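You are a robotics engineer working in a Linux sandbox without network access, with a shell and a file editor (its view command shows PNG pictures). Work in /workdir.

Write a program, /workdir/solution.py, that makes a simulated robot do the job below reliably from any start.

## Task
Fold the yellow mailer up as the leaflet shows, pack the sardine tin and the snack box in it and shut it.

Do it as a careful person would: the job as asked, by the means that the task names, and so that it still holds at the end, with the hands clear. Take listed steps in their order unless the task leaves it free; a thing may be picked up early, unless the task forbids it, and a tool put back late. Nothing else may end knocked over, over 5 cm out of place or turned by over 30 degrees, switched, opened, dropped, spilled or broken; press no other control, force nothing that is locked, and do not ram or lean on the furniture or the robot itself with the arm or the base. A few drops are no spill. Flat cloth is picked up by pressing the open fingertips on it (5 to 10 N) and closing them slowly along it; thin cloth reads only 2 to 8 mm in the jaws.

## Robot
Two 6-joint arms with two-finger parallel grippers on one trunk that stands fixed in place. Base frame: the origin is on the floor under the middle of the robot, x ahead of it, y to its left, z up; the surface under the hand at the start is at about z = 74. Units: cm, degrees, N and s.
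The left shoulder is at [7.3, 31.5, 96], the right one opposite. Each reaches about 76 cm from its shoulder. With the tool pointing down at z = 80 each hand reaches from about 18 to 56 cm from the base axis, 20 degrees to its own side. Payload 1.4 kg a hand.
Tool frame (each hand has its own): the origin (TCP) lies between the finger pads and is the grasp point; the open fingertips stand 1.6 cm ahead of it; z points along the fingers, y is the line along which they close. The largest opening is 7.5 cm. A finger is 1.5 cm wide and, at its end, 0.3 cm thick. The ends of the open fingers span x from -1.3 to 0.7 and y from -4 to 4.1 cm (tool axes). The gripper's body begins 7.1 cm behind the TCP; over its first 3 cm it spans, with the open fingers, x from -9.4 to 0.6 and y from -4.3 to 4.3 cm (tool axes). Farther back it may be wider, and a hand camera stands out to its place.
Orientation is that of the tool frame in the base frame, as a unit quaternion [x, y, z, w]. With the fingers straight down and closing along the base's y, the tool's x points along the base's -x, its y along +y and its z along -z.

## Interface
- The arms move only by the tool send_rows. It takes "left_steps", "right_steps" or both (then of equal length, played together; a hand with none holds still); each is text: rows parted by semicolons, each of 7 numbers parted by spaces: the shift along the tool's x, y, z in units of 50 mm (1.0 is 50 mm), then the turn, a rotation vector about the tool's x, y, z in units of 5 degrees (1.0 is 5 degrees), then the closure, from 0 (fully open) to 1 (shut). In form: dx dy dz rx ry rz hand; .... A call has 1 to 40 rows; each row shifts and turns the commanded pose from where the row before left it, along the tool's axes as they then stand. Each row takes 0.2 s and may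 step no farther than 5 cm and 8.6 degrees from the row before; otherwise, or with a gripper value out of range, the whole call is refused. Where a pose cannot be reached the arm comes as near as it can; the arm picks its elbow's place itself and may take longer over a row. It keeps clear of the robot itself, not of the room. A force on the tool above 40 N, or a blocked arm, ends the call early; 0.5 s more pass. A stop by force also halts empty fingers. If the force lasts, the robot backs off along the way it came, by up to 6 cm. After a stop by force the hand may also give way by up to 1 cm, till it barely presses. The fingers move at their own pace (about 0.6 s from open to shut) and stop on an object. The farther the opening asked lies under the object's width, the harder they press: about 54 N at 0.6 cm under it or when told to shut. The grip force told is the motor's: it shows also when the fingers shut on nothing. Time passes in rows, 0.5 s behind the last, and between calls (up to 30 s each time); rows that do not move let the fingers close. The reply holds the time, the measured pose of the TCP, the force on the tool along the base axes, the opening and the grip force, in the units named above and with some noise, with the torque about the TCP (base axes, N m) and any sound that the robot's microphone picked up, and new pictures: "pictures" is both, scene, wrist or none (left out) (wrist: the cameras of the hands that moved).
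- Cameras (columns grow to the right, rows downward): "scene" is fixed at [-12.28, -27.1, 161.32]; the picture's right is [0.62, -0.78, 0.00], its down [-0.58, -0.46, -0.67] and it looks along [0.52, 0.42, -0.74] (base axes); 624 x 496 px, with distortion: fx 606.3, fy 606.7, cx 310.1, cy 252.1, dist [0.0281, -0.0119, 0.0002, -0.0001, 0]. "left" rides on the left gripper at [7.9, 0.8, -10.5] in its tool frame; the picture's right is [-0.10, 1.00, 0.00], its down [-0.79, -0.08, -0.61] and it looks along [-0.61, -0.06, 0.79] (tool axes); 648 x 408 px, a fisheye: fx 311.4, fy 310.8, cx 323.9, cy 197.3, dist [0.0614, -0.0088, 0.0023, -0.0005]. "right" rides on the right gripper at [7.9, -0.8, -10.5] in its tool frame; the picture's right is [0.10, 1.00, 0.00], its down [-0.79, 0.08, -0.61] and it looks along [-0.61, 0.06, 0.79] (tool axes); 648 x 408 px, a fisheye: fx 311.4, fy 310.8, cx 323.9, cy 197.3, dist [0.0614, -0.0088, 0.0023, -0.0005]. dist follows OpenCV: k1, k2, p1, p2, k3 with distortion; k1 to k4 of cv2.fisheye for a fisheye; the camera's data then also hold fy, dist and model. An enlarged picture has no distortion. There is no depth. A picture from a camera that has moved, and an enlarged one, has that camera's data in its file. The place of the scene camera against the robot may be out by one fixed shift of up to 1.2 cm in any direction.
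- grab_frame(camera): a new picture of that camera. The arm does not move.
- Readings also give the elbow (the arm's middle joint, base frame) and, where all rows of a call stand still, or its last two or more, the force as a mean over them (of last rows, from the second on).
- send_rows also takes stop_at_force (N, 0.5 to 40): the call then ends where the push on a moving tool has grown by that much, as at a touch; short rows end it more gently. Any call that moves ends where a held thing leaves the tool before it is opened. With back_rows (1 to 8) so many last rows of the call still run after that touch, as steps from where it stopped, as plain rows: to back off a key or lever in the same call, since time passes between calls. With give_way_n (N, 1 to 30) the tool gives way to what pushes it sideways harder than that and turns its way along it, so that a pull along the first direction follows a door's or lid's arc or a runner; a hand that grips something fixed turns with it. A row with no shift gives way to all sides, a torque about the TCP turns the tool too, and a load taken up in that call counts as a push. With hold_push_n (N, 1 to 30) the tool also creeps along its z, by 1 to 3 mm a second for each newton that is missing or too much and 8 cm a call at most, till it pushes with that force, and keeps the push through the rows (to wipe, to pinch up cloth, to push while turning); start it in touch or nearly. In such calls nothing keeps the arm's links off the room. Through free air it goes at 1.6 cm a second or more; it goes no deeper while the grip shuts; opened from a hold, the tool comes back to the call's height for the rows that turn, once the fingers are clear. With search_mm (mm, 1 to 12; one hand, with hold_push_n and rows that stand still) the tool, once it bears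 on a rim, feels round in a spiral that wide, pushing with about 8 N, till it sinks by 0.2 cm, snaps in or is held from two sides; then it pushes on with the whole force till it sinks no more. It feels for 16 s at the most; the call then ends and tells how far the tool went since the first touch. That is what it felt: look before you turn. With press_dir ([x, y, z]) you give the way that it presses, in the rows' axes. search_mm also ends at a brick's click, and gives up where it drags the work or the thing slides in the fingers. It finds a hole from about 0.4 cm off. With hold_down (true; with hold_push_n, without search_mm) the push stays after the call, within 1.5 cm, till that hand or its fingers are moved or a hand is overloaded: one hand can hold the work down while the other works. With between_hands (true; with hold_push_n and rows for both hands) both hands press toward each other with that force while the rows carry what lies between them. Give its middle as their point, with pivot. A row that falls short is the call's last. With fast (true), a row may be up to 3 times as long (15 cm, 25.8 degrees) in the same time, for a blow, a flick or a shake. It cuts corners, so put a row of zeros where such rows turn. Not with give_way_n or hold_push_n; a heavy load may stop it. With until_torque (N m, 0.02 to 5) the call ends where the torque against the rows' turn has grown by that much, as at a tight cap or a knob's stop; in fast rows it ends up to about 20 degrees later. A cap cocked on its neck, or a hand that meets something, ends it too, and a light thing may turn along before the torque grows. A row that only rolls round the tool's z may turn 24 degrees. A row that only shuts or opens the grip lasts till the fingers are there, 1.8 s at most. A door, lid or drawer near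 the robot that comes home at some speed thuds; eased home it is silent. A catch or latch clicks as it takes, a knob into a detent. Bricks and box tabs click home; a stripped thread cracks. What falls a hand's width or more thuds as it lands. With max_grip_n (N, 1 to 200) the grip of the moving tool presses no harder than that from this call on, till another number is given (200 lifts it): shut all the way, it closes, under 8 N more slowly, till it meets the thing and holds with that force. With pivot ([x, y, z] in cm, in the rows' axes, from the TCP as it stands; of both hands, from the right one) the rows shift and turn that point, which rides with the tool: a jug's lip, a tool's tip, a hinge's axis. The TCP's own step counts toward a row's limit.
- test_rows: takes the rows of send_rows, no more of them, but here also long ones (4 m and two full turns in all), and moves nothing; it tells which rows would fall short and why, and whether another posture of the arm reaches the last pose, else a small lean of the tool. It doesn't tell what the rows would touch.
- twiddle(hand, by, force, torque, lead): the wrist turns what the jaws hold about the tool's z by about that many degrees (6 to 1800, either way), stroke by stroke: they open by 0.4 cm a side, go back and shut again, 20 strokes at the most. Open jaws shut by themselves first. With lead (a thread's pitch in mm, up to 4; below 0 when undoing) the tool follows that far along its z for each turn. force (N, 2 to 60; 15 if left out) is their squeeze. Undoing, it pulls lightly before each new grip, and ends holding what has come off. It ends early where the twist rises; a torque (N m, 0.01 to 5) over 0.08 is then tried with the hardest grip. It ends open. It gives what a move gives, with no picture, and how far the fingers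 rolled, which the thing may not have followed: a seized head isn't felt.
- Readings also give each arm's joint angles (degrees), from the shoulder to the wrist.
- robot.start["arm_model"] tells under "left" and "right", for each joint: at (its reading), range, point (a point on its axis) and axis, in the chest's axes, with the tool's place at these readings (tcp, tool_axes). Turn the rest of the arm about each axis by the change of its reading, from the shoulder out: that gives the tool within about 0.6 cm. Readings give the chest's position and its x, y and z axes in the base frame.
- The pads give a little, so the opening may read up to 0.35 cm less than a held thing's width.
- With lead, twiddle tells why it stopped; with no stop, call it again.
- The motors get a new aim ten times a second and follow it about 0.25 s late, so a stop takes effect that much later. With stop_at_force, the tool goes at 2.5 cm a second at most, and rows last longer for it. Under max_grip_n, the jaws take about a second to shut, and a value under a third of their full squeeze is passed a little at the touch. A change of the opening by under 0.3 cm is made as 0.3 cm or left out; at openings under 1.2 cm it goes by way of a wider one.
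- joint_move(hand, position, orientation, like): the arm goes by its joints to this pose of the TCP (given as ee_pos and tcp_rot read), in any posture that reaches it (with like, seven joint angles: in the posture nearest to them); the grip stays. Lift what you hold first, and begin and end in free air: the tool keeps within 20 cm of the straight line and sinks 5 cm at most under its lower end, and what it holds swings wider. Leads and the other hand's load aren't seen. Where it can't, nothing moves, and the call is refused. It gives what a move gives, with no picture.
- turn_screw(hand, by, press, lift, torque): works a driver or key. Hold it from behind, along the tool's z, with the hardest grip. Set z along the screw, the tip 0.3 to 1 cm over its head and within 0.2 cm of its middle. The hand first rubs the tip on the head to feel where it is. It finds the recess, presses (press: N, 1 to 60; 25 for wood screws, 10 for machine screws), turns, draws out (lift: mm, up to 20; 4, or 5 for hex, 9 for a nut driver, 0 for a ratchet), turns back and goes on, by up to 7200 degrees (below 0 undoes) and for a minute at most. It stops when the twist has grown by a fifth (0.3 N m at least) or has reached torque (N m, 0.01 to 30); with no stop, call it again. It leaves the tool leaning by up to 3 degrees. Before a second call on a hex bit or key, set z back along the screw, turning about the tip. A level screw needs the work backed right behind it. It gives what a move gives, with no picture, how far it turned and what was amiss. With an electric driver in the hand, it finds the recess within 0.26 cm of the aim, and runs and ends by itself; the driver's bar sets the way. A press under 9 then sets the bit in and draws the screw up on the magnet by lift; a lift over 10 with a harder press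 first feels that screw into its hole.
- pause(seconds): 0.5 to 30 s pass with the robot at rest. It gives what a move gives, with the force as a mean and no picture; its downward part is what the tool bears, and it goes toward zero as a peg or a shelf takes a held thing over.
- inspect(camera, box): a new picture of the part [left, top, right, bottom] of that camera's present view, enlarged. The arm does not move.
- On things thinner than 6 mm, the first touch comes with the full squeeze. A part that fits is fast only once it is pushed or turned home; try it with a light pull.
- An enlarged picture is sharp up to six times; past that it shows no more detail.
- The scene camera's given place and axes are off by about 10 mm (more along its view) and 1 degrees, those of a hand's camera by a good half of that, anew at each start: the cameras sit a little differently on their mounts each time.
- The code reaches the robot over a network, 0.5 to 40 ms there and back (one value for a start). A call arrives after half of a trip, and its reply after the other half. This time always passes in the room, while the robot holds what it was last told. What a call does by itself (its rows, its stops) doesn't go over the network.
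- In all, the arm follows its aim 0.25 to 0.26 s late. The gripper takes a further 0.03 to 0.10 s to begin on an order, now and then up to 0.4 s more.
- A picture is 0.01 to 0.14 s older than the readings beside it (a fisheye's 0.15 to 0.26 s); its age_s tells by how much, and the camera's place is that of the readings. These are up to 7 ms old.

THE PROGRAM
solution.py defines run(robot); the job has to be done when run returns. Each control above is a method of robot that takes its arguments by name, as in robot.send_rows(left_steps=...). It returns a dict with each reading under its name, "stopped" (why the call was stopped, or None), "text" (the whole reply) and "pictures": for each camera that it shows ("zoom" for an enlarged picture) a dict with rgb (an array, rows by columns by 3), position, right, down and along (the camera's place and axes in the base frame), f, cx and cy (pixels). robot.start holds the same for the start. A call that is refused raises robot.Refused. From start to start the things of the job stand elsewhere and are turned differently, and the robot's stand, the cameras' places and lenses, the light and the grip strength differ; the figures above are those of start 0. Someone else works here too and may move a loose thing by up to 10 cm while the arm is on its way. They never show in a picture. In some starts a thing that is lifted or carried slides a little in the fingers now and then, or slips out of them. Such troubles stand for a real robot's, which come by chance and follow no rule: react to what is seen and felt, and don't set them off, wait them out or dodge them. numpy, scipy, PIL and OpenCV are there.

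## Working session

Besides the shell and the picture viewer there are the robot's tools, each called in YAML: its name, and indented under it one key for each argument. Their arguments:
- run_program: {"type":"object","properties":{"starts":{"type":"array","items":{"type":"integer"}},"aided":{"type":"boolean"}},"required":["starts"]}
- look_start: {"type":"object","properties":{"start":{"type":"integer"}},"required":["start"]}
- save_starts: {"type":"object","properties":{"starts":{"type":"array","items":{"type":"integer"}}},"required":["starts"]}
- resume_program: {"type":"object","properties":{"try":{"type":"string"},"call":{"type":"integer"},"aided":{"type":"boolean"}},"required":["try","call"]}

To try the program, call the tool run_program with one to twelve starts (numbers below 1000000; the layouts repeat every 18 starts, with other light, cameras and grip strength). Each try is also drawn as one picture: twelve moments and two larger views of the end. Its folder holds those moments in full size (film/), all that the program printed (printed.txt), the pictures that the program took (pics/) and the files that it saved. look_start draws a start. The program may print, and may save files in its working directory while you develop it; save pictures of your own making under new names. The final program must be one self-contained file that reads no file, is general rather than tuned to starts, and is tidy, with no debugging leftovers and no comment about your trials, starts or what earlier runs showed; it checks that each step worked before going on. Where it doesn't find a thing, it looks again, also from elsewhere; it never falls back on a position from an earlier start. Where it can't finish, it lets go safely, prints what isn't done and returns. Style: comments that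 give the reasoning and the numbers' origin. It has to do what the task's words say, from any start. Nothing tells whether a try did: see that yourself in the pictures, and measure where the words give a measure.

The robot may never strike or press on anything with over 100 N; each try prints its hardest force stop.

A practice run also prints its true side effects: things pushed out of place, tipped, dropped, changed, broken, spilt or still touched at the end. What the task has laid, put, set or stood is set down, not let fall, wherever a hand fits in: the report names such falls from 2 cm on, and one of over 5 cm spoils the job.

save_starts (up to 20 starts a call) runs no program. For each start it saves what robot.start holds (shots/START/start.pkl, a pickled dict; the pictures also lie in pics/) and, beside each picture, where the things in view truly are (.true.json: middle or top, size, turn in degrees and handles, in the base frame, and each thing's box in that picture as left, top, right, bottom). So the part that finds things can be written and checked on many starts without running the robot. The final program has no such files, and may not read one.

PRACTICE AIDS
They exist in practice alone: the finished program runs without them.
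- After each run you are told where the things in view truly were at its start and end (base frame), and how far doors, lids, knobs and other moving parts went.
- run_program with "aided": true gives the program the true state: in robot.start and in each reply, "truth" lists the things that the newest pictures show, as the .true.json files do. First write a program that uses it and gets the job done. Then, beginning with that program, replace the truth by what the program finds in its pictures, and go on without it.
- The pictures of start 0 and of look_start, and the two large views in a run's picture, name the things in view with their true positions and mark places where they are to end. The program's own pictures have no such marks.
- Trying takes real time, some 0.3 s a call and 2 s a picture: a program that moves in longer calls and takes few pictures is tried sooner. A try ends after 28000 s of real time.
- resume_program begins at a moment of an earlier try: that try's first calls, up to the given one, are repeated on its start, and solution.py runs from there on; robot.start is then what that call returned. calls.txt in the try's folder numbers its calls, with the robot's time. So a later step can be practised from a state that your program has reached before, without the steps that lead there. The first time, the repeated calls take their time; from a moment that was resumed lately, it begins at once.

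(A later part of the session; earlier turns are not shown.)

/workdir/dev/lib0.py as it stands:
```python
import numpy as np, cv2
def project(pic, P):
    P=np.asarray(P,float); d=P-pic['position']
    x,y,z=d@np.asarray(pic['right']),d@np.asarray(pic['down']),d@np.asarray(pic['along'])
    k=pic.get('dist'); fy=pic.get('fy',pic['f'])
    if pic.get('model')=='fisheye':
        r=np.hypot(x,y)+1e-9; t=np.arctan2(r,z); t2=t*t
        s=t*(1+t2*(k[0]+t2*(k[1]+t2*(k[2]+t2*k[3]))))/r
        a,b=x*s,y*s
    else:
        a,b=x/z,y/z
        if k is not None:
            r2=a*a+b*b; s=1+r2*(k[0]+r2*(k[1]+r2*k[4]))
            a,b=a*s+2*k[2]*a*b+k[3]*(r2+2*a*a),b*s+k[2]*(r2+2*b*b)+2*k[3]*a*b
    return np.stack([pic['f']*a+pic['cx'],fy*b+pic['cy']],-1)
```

View /tmp/v.png

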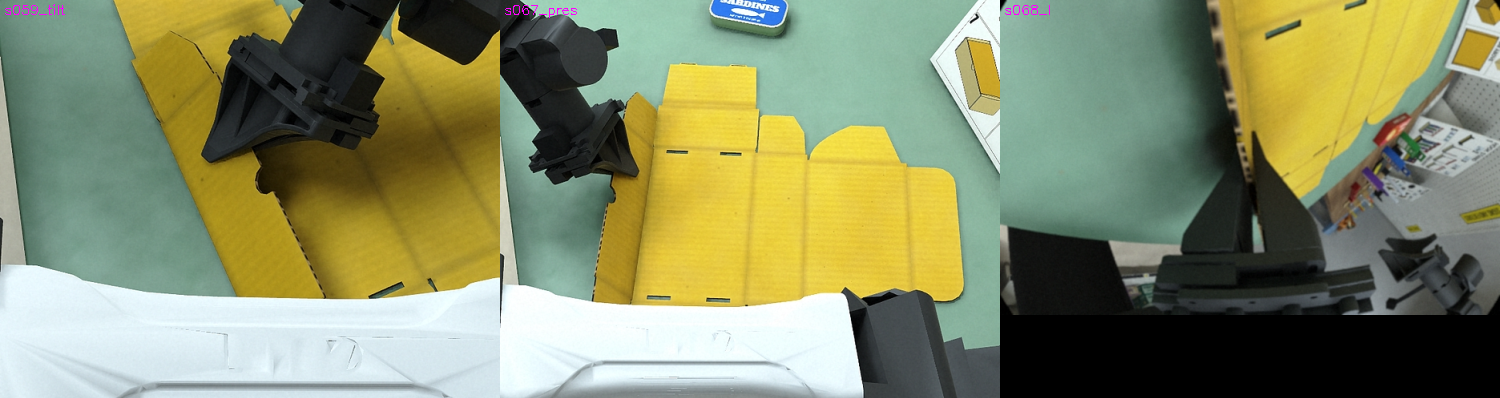

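```bash
cd /workdir; ls -la dev; cat solution.py; cat dev/core.py
```

```text
total 2836
drwxr-xr-x 3 agent agent   4096 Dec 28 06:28 .
drwxr-xr-x 7 agent agent   4096 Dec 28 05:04 ..
drwxr-xr-x 2 agent agent   4096 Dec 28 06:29 __pycache__
-rw-r--r-- 1 agent agent   2261 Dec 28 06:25 bot.py
-rw-r--r-- 1 agent agent   4960 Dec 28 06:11 box.py
-rw-r--r-- 1 agent agent    973 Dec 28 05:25 cal_1.pkl
-rw-r--r-- 1 agent agent    973 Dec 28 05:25 cal_15.pkl
-rw-r--r-- 1 agent agent    779 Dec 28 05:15 calib1.py
-rw-r--r-- 1 agent agent   2208 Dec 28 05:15 calib2.py
-rw-r--r-- 1 agent agent   8286 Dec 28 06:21 core.py
-rw-r--r-- 1 agent agent    952 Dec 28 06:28 exp.py
-rw-r--r-- 1 agent agent    560 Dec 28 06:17 fitk.py
-rw-r--r-- 1 agent agent   4173 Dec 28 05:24 kin.py
-rwxr-xr-x 1 agent agent    246 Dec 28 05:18 last.sh
-rw-r--r-- 1 agent agent    651 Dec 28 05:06 lib0.py
-rwxr-xr-x 1 agent agent    663 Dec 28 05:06 mont.py
-rw-r--r-- 1 agent agent    756 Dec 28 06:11 p1.py
-rw-r--r-- 1 agent agent   1098 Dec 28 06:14 p2.py
-rw-r--r-- 1 agent agent    545 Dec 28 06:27 p3.py
-rw-r--r-- 1 agent agent    596 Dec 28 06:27 p4.py
-rw-r--r-- 1 agent agent    589 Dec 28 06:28 st.py
-rw-r--r-- 1 agent agent 929670 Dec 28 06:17 st_a.pkl
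-rw-r--r-- 1 agent agent 929704 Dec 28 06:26 st_b.pkl
-rw-r--r-- 1 agent agent 929704 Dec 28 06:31 st_c.pkl
-rw-r--r-- 1 agent agent    801 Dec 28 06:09 top.py
-rw-r--r-- 1 agent agent    560 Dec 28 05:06 true_pose.npy
-rw-r--r-- 1 agent agent   3045 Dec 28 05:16 vis.py
import sys,importlib,traceback
sys.path.insert(0,'/workdir/dev')
def run(robot):
    import exp; importlib.reload(exp)
    try: exp.run(robot)
    except Exception: open('log.txt','a').write(traceback.format_exc()[-900:])
import numpy as np, cv2, pickle, os, json
from scipy.spatial.transform import Rotation as Rot
from lib0 import project
TABLE=74.0
def rv(v): return Rot.from_rotvec(np.radians(np.asarray(v,float))).as_matrix()
def pose(p,R=np.eye(3)):
    T=np.eye(4);T[:3,:3]=R;T[:3,3]=p;return T
def flat(x,y,a,z=TABLE): return pose([x,y,z],rv([0,0,a]))
def inv(T): return np.linalg.inv(T)
def app(T,P): return np.asarray(P,float)@T[:3,:3].T+T[:3,3]
DOWN=np.diag([-1.,1,-1])
def ori(yaw,lean=(0,0)):
    """yaw: direction of the finger's sloping back; lean: the hand's top leans toward (x,y) by so many degrees"""
    return rv([-lean[1],lean[0],0])@rv([0,0,yaw])@DOWN
TIP=np.array([0.1,0,1.6])
def at(p,R,pt=TIP): return pose(np.asarray(p,float)-R@np.asarray(pt,float),R)
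def ik(side,T):
    R=T[:3,:3];W=T[:3,3]-16.64*R[:,2]-4.44*R[:,0]-[6,30 if side=='left' else -30,96]
    az=np.arctan2(W[1],W[0]);e=np.array([np.cos(az),np.sin(az),0]);n=np.array([-e[1],e[0],0])
    z=R[:,2];sd=np.arcsin(np.clip(z@n,-1,1));pit=np.arctan2(z@e,z[2])%(2*np.pi)
    r=W@e-2-7.4*np.sin(pit);h=W[2]-7.4*np.cos(pit);d=np.hypot(r,h)
    c=(d*d-26.4**2-25.22**2)/(2*26.4*25.22)
    el=np.arccos(np.clip(c,-1,1));sh=np.arctan2(r,h)-np.arctan2(25.22*np.sin(el),26.4+25.22*np.cos(el))
    x0=e*np.cos(pit)-np.array([0,0,1])*np.sin(pit);y0=np.cross(z,x0)
    ro=np.arctan2(R[:,0]@y0,R[:,0]@x0)
    q=np.degrees([az,sh,el,pit-sh-el,sd,ro]);q[2]+=13.76;q[3]-=13.76
    m=min(88-abs(q[3]),88-abs(q[4]),118-abs(q[5]),175-q[2],118-q[1],q[1]+88,(51.6-d)*10)
    return q,m
class Bot:
    def __init__(s,robot):
        s.r=robot;s.last=robot.start;s.f=open('log.txt','w');s.M=np.eye(4);s.K=None;s.pt={'left':TIP,'right':TIP};s.dq=False;s.n=0;s.truth={};s.rec=[]
        s.cmd={h:s.meas(h) for h in('left','right')}
        s.grip={h:float(np.clip(1-s.last[h+'_opening']/7.5,0,1)) for h in s.cmd}
        s.note(robot.start);s.scene=robot.start['pictures'].get('scene')
    def log(s,*a): print(*a,file=s.f,flush=True)
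    def meas(s,h): return pose(s.last[h+'_ee_pos'],Rot.from_quat(s.last[h+'_tcp_rot']).as_matrix())
    def note(s,r):
        s.now={t['name'].replace('yellow mailer ',''):t for t in r.get('truth',[])};s.truth.update(s.now)
    def angles(s):
        ab=lambda n:''.join(w[0] for w in n.split()).upper() if 'wing' not in n else n[0].upper()+'WING'
        o=' '.join(f"{ab(n)}={t['now']:.0f}" for n,t in sorted(s.now.items()) if 'now' in t and abs(t['now'])>0.7)
        t=s.now.get('yellow mailer')
        return o+(f" M={t['centre']},{t['yaw']+90:.0f},t{t['tilt']}" if t else '')
    def show(s,tag,hands=('left','right')):
        o=''
        for h in hands:
            p=app(s.where(h),s.pt[h]);F=s.M[:3,:3].T@s.last[h+'_force']
            o+=f" {h[0].upper()}({p[0]:.2f},{p[1]:.2f},{p[2]:.2f}) F({F[0]:.0f},{F[1]:.0f},{F[2]:.0f}) o{s.last[h+'_opening']}"
            if s.dq: o+=' dq'+str((ik(h,s.cmd[h])[0]-ik(h,s.meas(h))[0]).round(1))
        x=[l for l in s.last['text'].split('\n') if not l.startswith(('time','left_','right_','chest','left joints','right joints','stops so far','stopped in'))]
        s.log(f"#{s.n} {tag} t{s.last['time']:.0f}{o} | {s.angles()}",s.last['stopped'] or '',*x)
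    def call(s,name,**k):
        r=getattr(s.r,name)(**k);s.n+=1;s.note(r)
        if 'left_ee_pos' in r: s.last=r
        return r
    def go(s,left=None,right=None,step=3.0,turn=7.0,tag='',gl=None,gr=None,still=0,**kw):
        """left/right: pose, (pose, opening) or a list of these in the frame s.M; equal lengths played together"""
        W={h:(w if isinstance(w,list) else [w]) for h,w in(('left',left),('right',right)) if w is not None}
        W={h:[(s.rd(h,x[0]),1-x[1]/7.5) if isinstance(x,tuple) else (s.rd(h,x),None) for x in w] for h,w in W.items()}
        for h,g in(('left',gl),('right',gr)):
            if g is not None: s.grip[h]=g;W.setdefault(h,[(s.cmd[h],None)])
        N=max(len(w) for w in W.values());rows={h:[] for h in W};cur={h:s.cmd[h] for h in W}
        for i in range(N):
            tg={h:w[min(i,len(w)-1)] for h,w in W.items()}
            d={h:(tg[h][0][:3,3]-cur[h][:3,3],Rot.from_matrix(cur[h][:3,:3].T@tg[h][0][:3,:3]).as_rotvec(degrees=True)) for h in W}
            n=max(1,*[int(np.ceil(max(np.linalg.norm(a)/step,np.linalg.norm(b)/turn)-1e-6)) for a,b in d.values()])
            for h in W:
                q,m=ik(h,tg[h][0])
                if m<0.5: raise Exception(f'LIMIT {h} {tag} {q.round()} {m:.0f}')
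                R=cur[h][:3,:3];g0=s.grip[h];g1=g0 if tg[h][1] is None else float(np.clip(tg[h][1],0,1))
                for k in range(n):
                    rows[h].append(' '.join(f'{v:.5f}' for v in[*(R.T@d[h][0]/n/5),*(d[h][1]/n/5),g0+(g1-g0)*(k+1)/n]));R=R@rv(d[h][1]/n)
                cur[h]=tg[h][0];s.grip[h]=g1
        for h in W: rows[h]+=[f'0 0 0 0 0 0 {s.grip[h]:.5f}']*still
        n=len(next(iter(rows.values())))
        for i in range(0,n,40):
            k=dict(kw)
            if i+40<n: k.pop('pictures',None)
            r=s.call('send_rows',**{h+'_steps':';'.join(v[i:i+40]) for h,v in rows.items()},**k)
            bad=r['stopped'] or 'hand out of reach' in r['text']
            if bad: break
        for h in W: s.cmd[h]=s.meas(h) if bad else cur[h]
        if not bad:
            for h in W: s.rec.append((h,tag,s.cmd[h],s.meas(h),s.last[h+'_force'],s.last[h+'_moment']))
            pickle.dump(s.rec,open('rec.pkl','wb'))
        s.show(tag,tuple(W));return r
    def settle(s,h,T,o=None,tag='',**kw):
        s.go(**{h:T if o is None else (T,o)},tag=tag,**kw)
        D=inv(s.where(h))@T
        if np.linalg.norm(app(D,TIP)-TIP)>.1 or np.degrees(Rot.from_matrix(D[:3,:3]).magnitude())>.7: s.cmd[h]=s.meas(h);s.go(**{h:T},tag='fix')
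    def box(s):
        t=s.truth['yellow mailer'];s.M=flat(*t['centre'][:2],t['yaw']+90)
    def rd(s,h,T): return s.K[h].read(s.M@T) if s.K else s.M@T
    def test(s,left=None,right=None):
        k={}
        for h,T in(('left',left),('right',right)):
            if T is None: continue
            T=s.K[h].read(s.M@T) if s.K else s.M@T;D=inv(s.cmd[h])@T
            k[h+'_steps']=' '.join(f'{v:.4f}' for v in[*D[:3,3]/5,*Rot.from_matrix(D[:3,:3]).as_rotvec(degrees=True)/5,s.grip[h]])
        try: return s.r.test_rows(**k)
        except s.r.Refused as e: return {'text':'REFUSED '+str(e)}
    def jm(s,h,T,tag='jm'):
        T=s.K[h].read(s.M@T) if s.K else s.M@T
        s.call('joint_move',hand=h,position=list(T[:3,3]),orientation=list(Rot.from_matrix(T[:3,:3]).as_quat()));s.cmd[h]=T;s.show(tag,(h,))
    def here(s,h): return inv(s.M)@(s.K[h].true(s.cmd[h]) if s.K else s.cmd[h])
    def where(s,h): return inv(s.M)@(s.K[h].true(s.meas(h)) if s.K else s.meas(h))
    def loadcal(s,n):
        from kin import Kin
        s.K={}
        for h,(X,x) in pickle.load(open(f'/workdir/dev/cal_{n}.pkl','rb')).items(): s.K[h]=Kin(h,X);s.K[h].x=x
    def save(s,name): pickle.dump((s.cmd,s.grip,s.M,s.n,s.scene),open(f'/workdir/dev/st_{name}.pkl','wb'));s.log('SAVED',name,s.n)
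    def load(s,name): s.cmd,s.grip,s.M,s.n,s.scene=pickle.load(open(f'/workdir/dev/st_{name}.pkl','rb'))
    def up(s,h,d): return pose([0,0,d])@s.here(h)
    def snap(s,name,c=(0,0,3),half=22):
        p=s.scene
        u=project(p,app(s.M,c));k=half*p['f']/np.linalg.norm(app(s.M,c)-p['position'])
        box=[max(0,u[0]-k),max(0,u[1]-k*.8),min(624,u[0]+k),min(496,u[1]+k*.8)]
        r=s.call('inspect',camera='scene',box=[int(b) for b in box]);cv2.imwrite(f's{s.n:03d}_{name}.png',r['pictures']['zoom']['rgb'][:,:,::-1]);return r
    def zoom(s,h,name,box):
        r=s.call('inspect',camera=h,box=box);cv2.imwrite(f's{s.n:03d}_{name}.png',r['pictures']['zoom']['rgb'][:,:,::-1]);return r
    def cam(s,h,name):
        r=s.call('grab_frame',camera=h);p=r['pictures'][h];cv2.imwrite(f's{s.n:03d}_{name}.png',p['rgb'][:,:,::-1])
        pickle.dump((p,s.meas(h) if h!='scene' else None,{k:v for k,v in s.last.items() if k!='pictures'}),open(f's{s.n:03d}_{name}.pkl','wb'));return p
def truepose(robot):
    P=np.load('/workdir/dev/true_pose.npy');t=[t for t in robot.start['truth'] if t['name']=='yellow mailer'][0]
    i=np.argmin(np.linalg.norm(P[:,:2]-t['centre'][:2],axis=1));return flat(P[i,0],P[i,1],np.degrees(P[i,2]))

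S=np.diag([1.,-1,1,1])
def mir(T,h): return T if h=='left' else S@T@S
```

```bash
cd /workdir; cat dev/bot.py dev/box.py dev/st.py dev/exp.py dev/last.sh
```

```text
from box import *
from kin import Kin,chain,grav,SAG
GIVE=np.degrees(1/np.array([80,80,80,10,10,10.]))
FLEX=np.array([0,.09,.08,.83,1.5,.7])
SIDE={'left':1,'right':-1};OTHER={'left':'right','right':'left'}
def angle(A,B): return np.degrees(Rot.from_matrix(A[:3,:3].T@B[:3,:3]).magnitude())
class Way:
    def __init__(s,T,gap=None,force=None,pt=TIP,torque=None): s.T,s.gap,s.force,s.pt,s.torque=T,gap,force,np.array(pt,float),torque
    def on(s,h):
        if h=='left': return s
        m=np.array([1,-1,1]);return Way(S@s.T@S,s.gap,None if s.force is None else m*s.force,m*s.pt,None if s.torque is None else -m*s.torque)
def way(p,R,gap=None,force=None,pt=TIP): return Way(at(p,R,pt),gap,force,pt)
class Rig(Bot):
    def command(s,h,w):
        T=s.K[h].read(s.M@w.T)
        if w.force is None: return T
        q=ik(h,T)[0];T0,ax=chain(h,q);p=app(T0,w.pt);F=s.M[:3,:3]@w.force
        tau=np.array([a@np.cross(p-o,F)/100 for o,a in ax])
        if w.torque is not None: tau+=np.array([a@s.M[:3,:3]@w.torque for o,a in ax])
        return chain(h,q+(GIVE+FLEX)*tau)[0]@inv(T0)@T
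    def where(s,h):
        T=s.meas(h);q=ik(h,T)[0];dq=ik(h,s.cmd[h])[0]-q;dq[:3]=0
        return inv(s.M)@s.K[h].fk(q-dq*FLEX/GIVE,grav(h,q),s.K[h].x)
    def move(s,h,ways,mirror=True,**k): return s.both({h:ways},mirror,**k)
    def both(s,W,mirror=True,**k):
        a={}
        for h,ws in W.items():
            ws=[(w.on(h) if mirror else w) for w in(ws if isinstance(ws,list) else [ws])];s.pt[h]=ws[-1].pt
            a[h]=[s.command(h,w) if w.gap is None else (s.command(h,w),w.gap) for w in ws]
        return s.go(**a,**k)
    def rd(s,h,T): return T
    def place(s,h,ways,tol=.1,mirror=True,**k):
        s.move(h,ways,mirror,still=2,**k);w=ways[-1] if isinstance(ways,list) else ways;v=w.on(h) if mirror else w
        for i in range(2):
            T=s.where(h)
            if np.linalg.norm(app(T,v.pt)-app(v.T,v.pt))<tol and angle(T,v.T)<.8: break
            C=s.command(h,v);s.cmd[h]=s.meas(h)@pose([0,0,0]);s.go(**{h:C},tag='fix');
    def at(s,h): return mir(s.where(h),h)
    def lift(s,h,d,gap=None,**k):
        T=s.at(h);return s.move(h,[Way(pose([0,0,z])@T,gap) for z in(.3,d)],**k)
    def jaw(s,h,gap,**k): return s.go(**{'g'+h[0]:1-gap/7.5},**k)
from core import *
# name: parent, hinge point, outward direction, outline (flat mailer frame)
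def _both(h): return h+[(x,-y) for x,y in h[::-1] if y]
PAN={'floor':(None,(0,0),(1,0),_both([(-6.15,10.32),(6.15,10.32)])),
 'front':('floor',(-6.15,0),(-1,0),_both([(-11.31,0),(-11.45,.55),(-11.85,.95),(-12.4,1.1),(-12.4,10.03),(-6.15,10.03)])),
 'back':('floor',(6.15,0),(1,0),_both([(6.15,10.03),(12.44,10.03)])),
 'lid':('back',(12.44,0),(1,0),_both([(12.44,9.23),(24.36,9.23)])),
 'tuck':('lid',(24.36,0),(1,0),_both([(24.36,8.76),(28.0,8.75),(28.75,8.57),(29.49,8.09),(29.93,7.4),(30.12,6.65)]))}
for s,c in((1,'L'),(-1,'R')):
    for n,p,y,o in(('fe','front',10.,[(-12.19,10),(-11.96,13.25),(-10.6,15.71),(-6.85,15.71),(-6.47,15.35),(-6.47,10)]),
      ('be','back',10.,[(6.47,10),(6.47,15.35),(6.85,15.71),(10.66,15.71),(12.04,13.25),(12.25,10)]),
      ('out','floor',10.32,[(-6.3,10.32),(-6.3,16.63),(6.3,16.63),(6.3,10.32)]),
      ('top','out'+c,16.63,[(-5.87,16.63),(-5.87,17.31),(5.87,17.31),(5.87,16.63)]),
      ('in','top'+c,17.31,[(-5.87,17.31),(-5.57,23.37),(5.57,23.37),(5.87,17.31)]),
      ('wing','lid',9.21,[(12.7,9.21),(12.9,10.15),(13.29,11.03),(13.99,11.91),(15.04,12.86),(16.49,13.85),(17.8,14.59),(21.88,14.59),(23.74,9.21)])):
        PAN[n+c]=(p,({'fe':-6.15,'be':6.15,'wing':12.44}.get(n,0),s*y),(0,s),[(a,s*b) for a,b in o])
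HINGE={n:pose([*h,.15],rv([0,0,np.degrees(np.arctan2(d[1],d[0]))])) for n,(p,h,d,o) in PAN.items()}
def fold(A):
    """flat -> folded transform of each panel"""
    F={}
    for n,(p,*_) in PAN.items(): F[n]=np.eye(4) if p is None else F[p]@HINGE[n]@pose([0,0,0],rv([0,-A.get(n,0),0]))@inv(HINGE[n])
    return F
def handpts(o,d=.45):
    P=[]
    for h in np.arange(0,8.7,d):
        xb=np.interp(h,[0,2.7,4.3,5.4,6.3,8.6],[-.45,-2.6,-4.6,-6.5,-9.3,-9.4]);t=np.interp(h,[0,3,6.5,8.5],[.25,.7,2.4,2.4])
        for x in np.linspace(xb,.7,int((.7-xb)/d)+2):
            for s in(1,-1):
                P+=[(x,s*o/2,1.6-h,s),(x,s*(o/2+t),1.6-h,s)]
    for x in np.arange(-9.4,.7,d*1.5):
        for y in np.arange(-4.3,4.4,d*1.5): P+=[(x,y,1.6-8.6,0),(x,y,1.6-10.3,0)]
    for h in np.arange(10.3,22,1):
        for a in np.arange(0,6.28,.35): P.append((-4.44+3.1*np.cos(a),3.1*np.sin(a),1.6-h,0))
    for t in np.linspace(0,1,10): P+=[(t*8,y,1.6-11-t*3,2) for y in(-.6,.6)]
    for x in(7,8.4,9.8):
        for y in(-1.6,0,1.6):
            for h in(11.9,13.4,15): P.append((x,y,1.6-h,2))
    return np.array(P)
def pandist(n,Q):
    o=np.array(PAN[n][3],float);a=o;e=np.roll(o,-1,0)-o;d=Q[:,None,:2]-a
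    t=np.clip((d*e).sum(2)/((e*e).sum(1)+1e-9),0,1);D=np.linalg.norm(d-t[...,None]*e,axis=2).min(1)
    cr=((a[:,1]>Q[:,None,1])!=(a[:,1]+e[:,1]>Q[:,None,1]))&(d[...,0]<e[:,0]*d[...,1]/np.where(e[:,1]==0,1e-9,e[:,1]))
    D[cr.sum(1)%2==1]=0
    return np.hypot(D,np.maximum(np.abs(Q[:,2]-.15)-.15,0))
def clear(T,o,A,B=np.eye(4),skip=(),lim=1.0):
    """T: tool in the table frame; B: floor in the table frame"""
    H=handpts(o);P=app(T,H[:,:3]);F=fold(A);out={}
    def note(n,d):
        i=d.argmin()
        if d[i]<lim: out[n]=f"{d[i]:.1f}@{'bc+-'[[0,2,1,-1].index(H[i,3])]}h{1.6-H[i,2]:.0f}x{H[i,0]:.0f}"
    note('table',P[:,2])
    for n in PAN:
        Q=app(inv(B@F[n]),P);d=pandist(n,Q)
        if n in skip: d[np.abs(H[:,3])==1]=9
        note(n,d)
    return out
def draw(items,eye=(-50,-40,45),look=(0,0,6),f=620,size=(400,330)):
    eye=np.array(eye,float);z=np.array(look)-eye;z/=np.linalg.norm(z);x=np.cross(z,[0,0,1]);x/=np.linalg.norm(x)
    c=dict(position=eye,along=z,right=x,down=np.cross(z,x),f=f,cx=size[0]/2,cy=size[1]/2);im=np.full((size[1],size[0],3),235,np.uint8);L=[]
    for it in items:
        if isinstance(it[0],dict):
            F=fold(it[0]);B=it[1] if len(it)>1 else np.eye(4)
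            for n in PAN: P=app(B@F[n],[(*p,.15) for p in PAN[n][3]]);L.append((np.linalg.norm(P.mean(0)-eye)+(20 if P[:,2].max()<.5 else 0),P,1))
        else:
            for p in app(it[0],handpts(it[1],.6)[:,:3]): L.append((np.linalg.norm(p-eye),p,0))
    for d,P,k in sorted(L,key=lambda t:-t[0]):
        u=project(c,P).round().astype(np.int32)
        if k: cv2.fillPoly(im,[u],(60,200,240));cv2.polylines(im,[u],True,(0,70,110),1,cv2.LINE_AA)
        else: cv2.circle(im,tuple(map(int,u)),1,(60,60,60),-1)
    return im
def grasp(tip,dirn,cam,pt=TIP):
    """tool with its tip at `tip`, wrist in direction dirn, camera side toward cam"""
    z=-np.array(dirn,float);z/=np.linalg.norm(z);x=np.array(cam,float)-z*(z@cam);x/=np.linalg.norm(x)
    return at(tip,np.c_[x,np.cross(z,x),z],pt)
def body(side,T):
    """least x of the hand and wrist below z=97 (the trunk stands at x<15)"""
    from kin import chain
    q,m=ik(side,T);_,ax=chain(side,q);P=np.r_[app(T,handpts(4,1.5)[:,:3]),[ax[4][0]-[3.5,0,3.5],ax[3][0]-[3.5,0,3.5]]]
    P=P[(P[:,2]<95)&(np.abs(P[:,1])<34)];return P[:,0].min() if len(P) else 99
sind=lambda a:np.sin(np.radians(a));cosd=lambda a:np.cos(np.radians(a))
from bot import *
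def wallgrip(th,la=20,y=5,r=2.4,gap=None,force=None,B=np.eye(4),back=0):
    d=np.array([-cosd(la),sind(la),0]);G=grasp(np.array([-6.15-r,y,.15])+back*d,d,[sind(la),cosd(la),0])
    return Way(B@fold({'front':th})['front']@G,gap,force)
def tilt(phi,lift=0): return pose([-6.15,0,.15+lift],rv([0,-phi,0]))@pose([6.15,0,-.15])
def eargrip(th,ep,phi,gap=None,force=None,back=0,al=29,r=3.2,y=12.3):
    d=np.array([sind(al),cosd(al),0]);G=grasp(np.array([6.15+r,y,.15])+back*d,d,[-cosd(al),sind(al),0])
    return Way(tilt(phi)@fold({'back':th,'beL':ep})['beL']@G,gap,force)
from st import *
def run(robot):
    b=Rig(robot);b.load('b');b.loadcal(15);h='left';g='right';b.box()
    b.lift(h,2,tag='up')
    b.place(h,wallgrip(82,gap=7.5),tag='over')
    b.jaw(h,0,max_grip_n=200,tag='close')
    for t in(100,120,135,143): b.move(h,wallgrip(t,force=[0,0,-6]),step=1.5,turn=4,tag=f't{t}')
    b.snap('tilt',(-4,0,3),18)
    b.call('pause',seconds=25);b.show('held')
    b.move(h,[wallgrip(t) for t in(120,100,85)],turn=5,tag='back')
    M0=b.M;M1=flat(40,2,-18)
    b.move(h,wallgrip(60,B=pose([0,0,3])),tag='lift')
    b.M=M1
    b.move(h,wallgrip(60,B=pose([0,0,3])),tag='carry',step=2,turn=4)
    b.place(h,wallgrip(60),tag='down')
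    b.snap('pres',(5,0,5),28);b.cam(h,'l');b.save('c')
    for n,t in b.now.items():
        if n in('back wall','lid','right back ear','yellow mailer'): b.log(n,app(inv(b.M),t['centre']).round(2))
    b.move(g,[eargrip(0,15,20,7.5,back=14)],tag='near');b.cam(g,'r');b.snap('near',(5,0,5),28)
#!/bin/bash
# last.sh [cols width]: log + montage of last run
rm -f /tmp/v.png; d=$(ls -d /workdir/runs/* | tail -1); echo $d; cat $d/log.txt; cd $d; ls s[0-9]*.png >/dev/null 2>&1 && /workdir/dev/mont.py /tmp/v.png ${1:-3} ${2:-500} s[0-9]*.png
```

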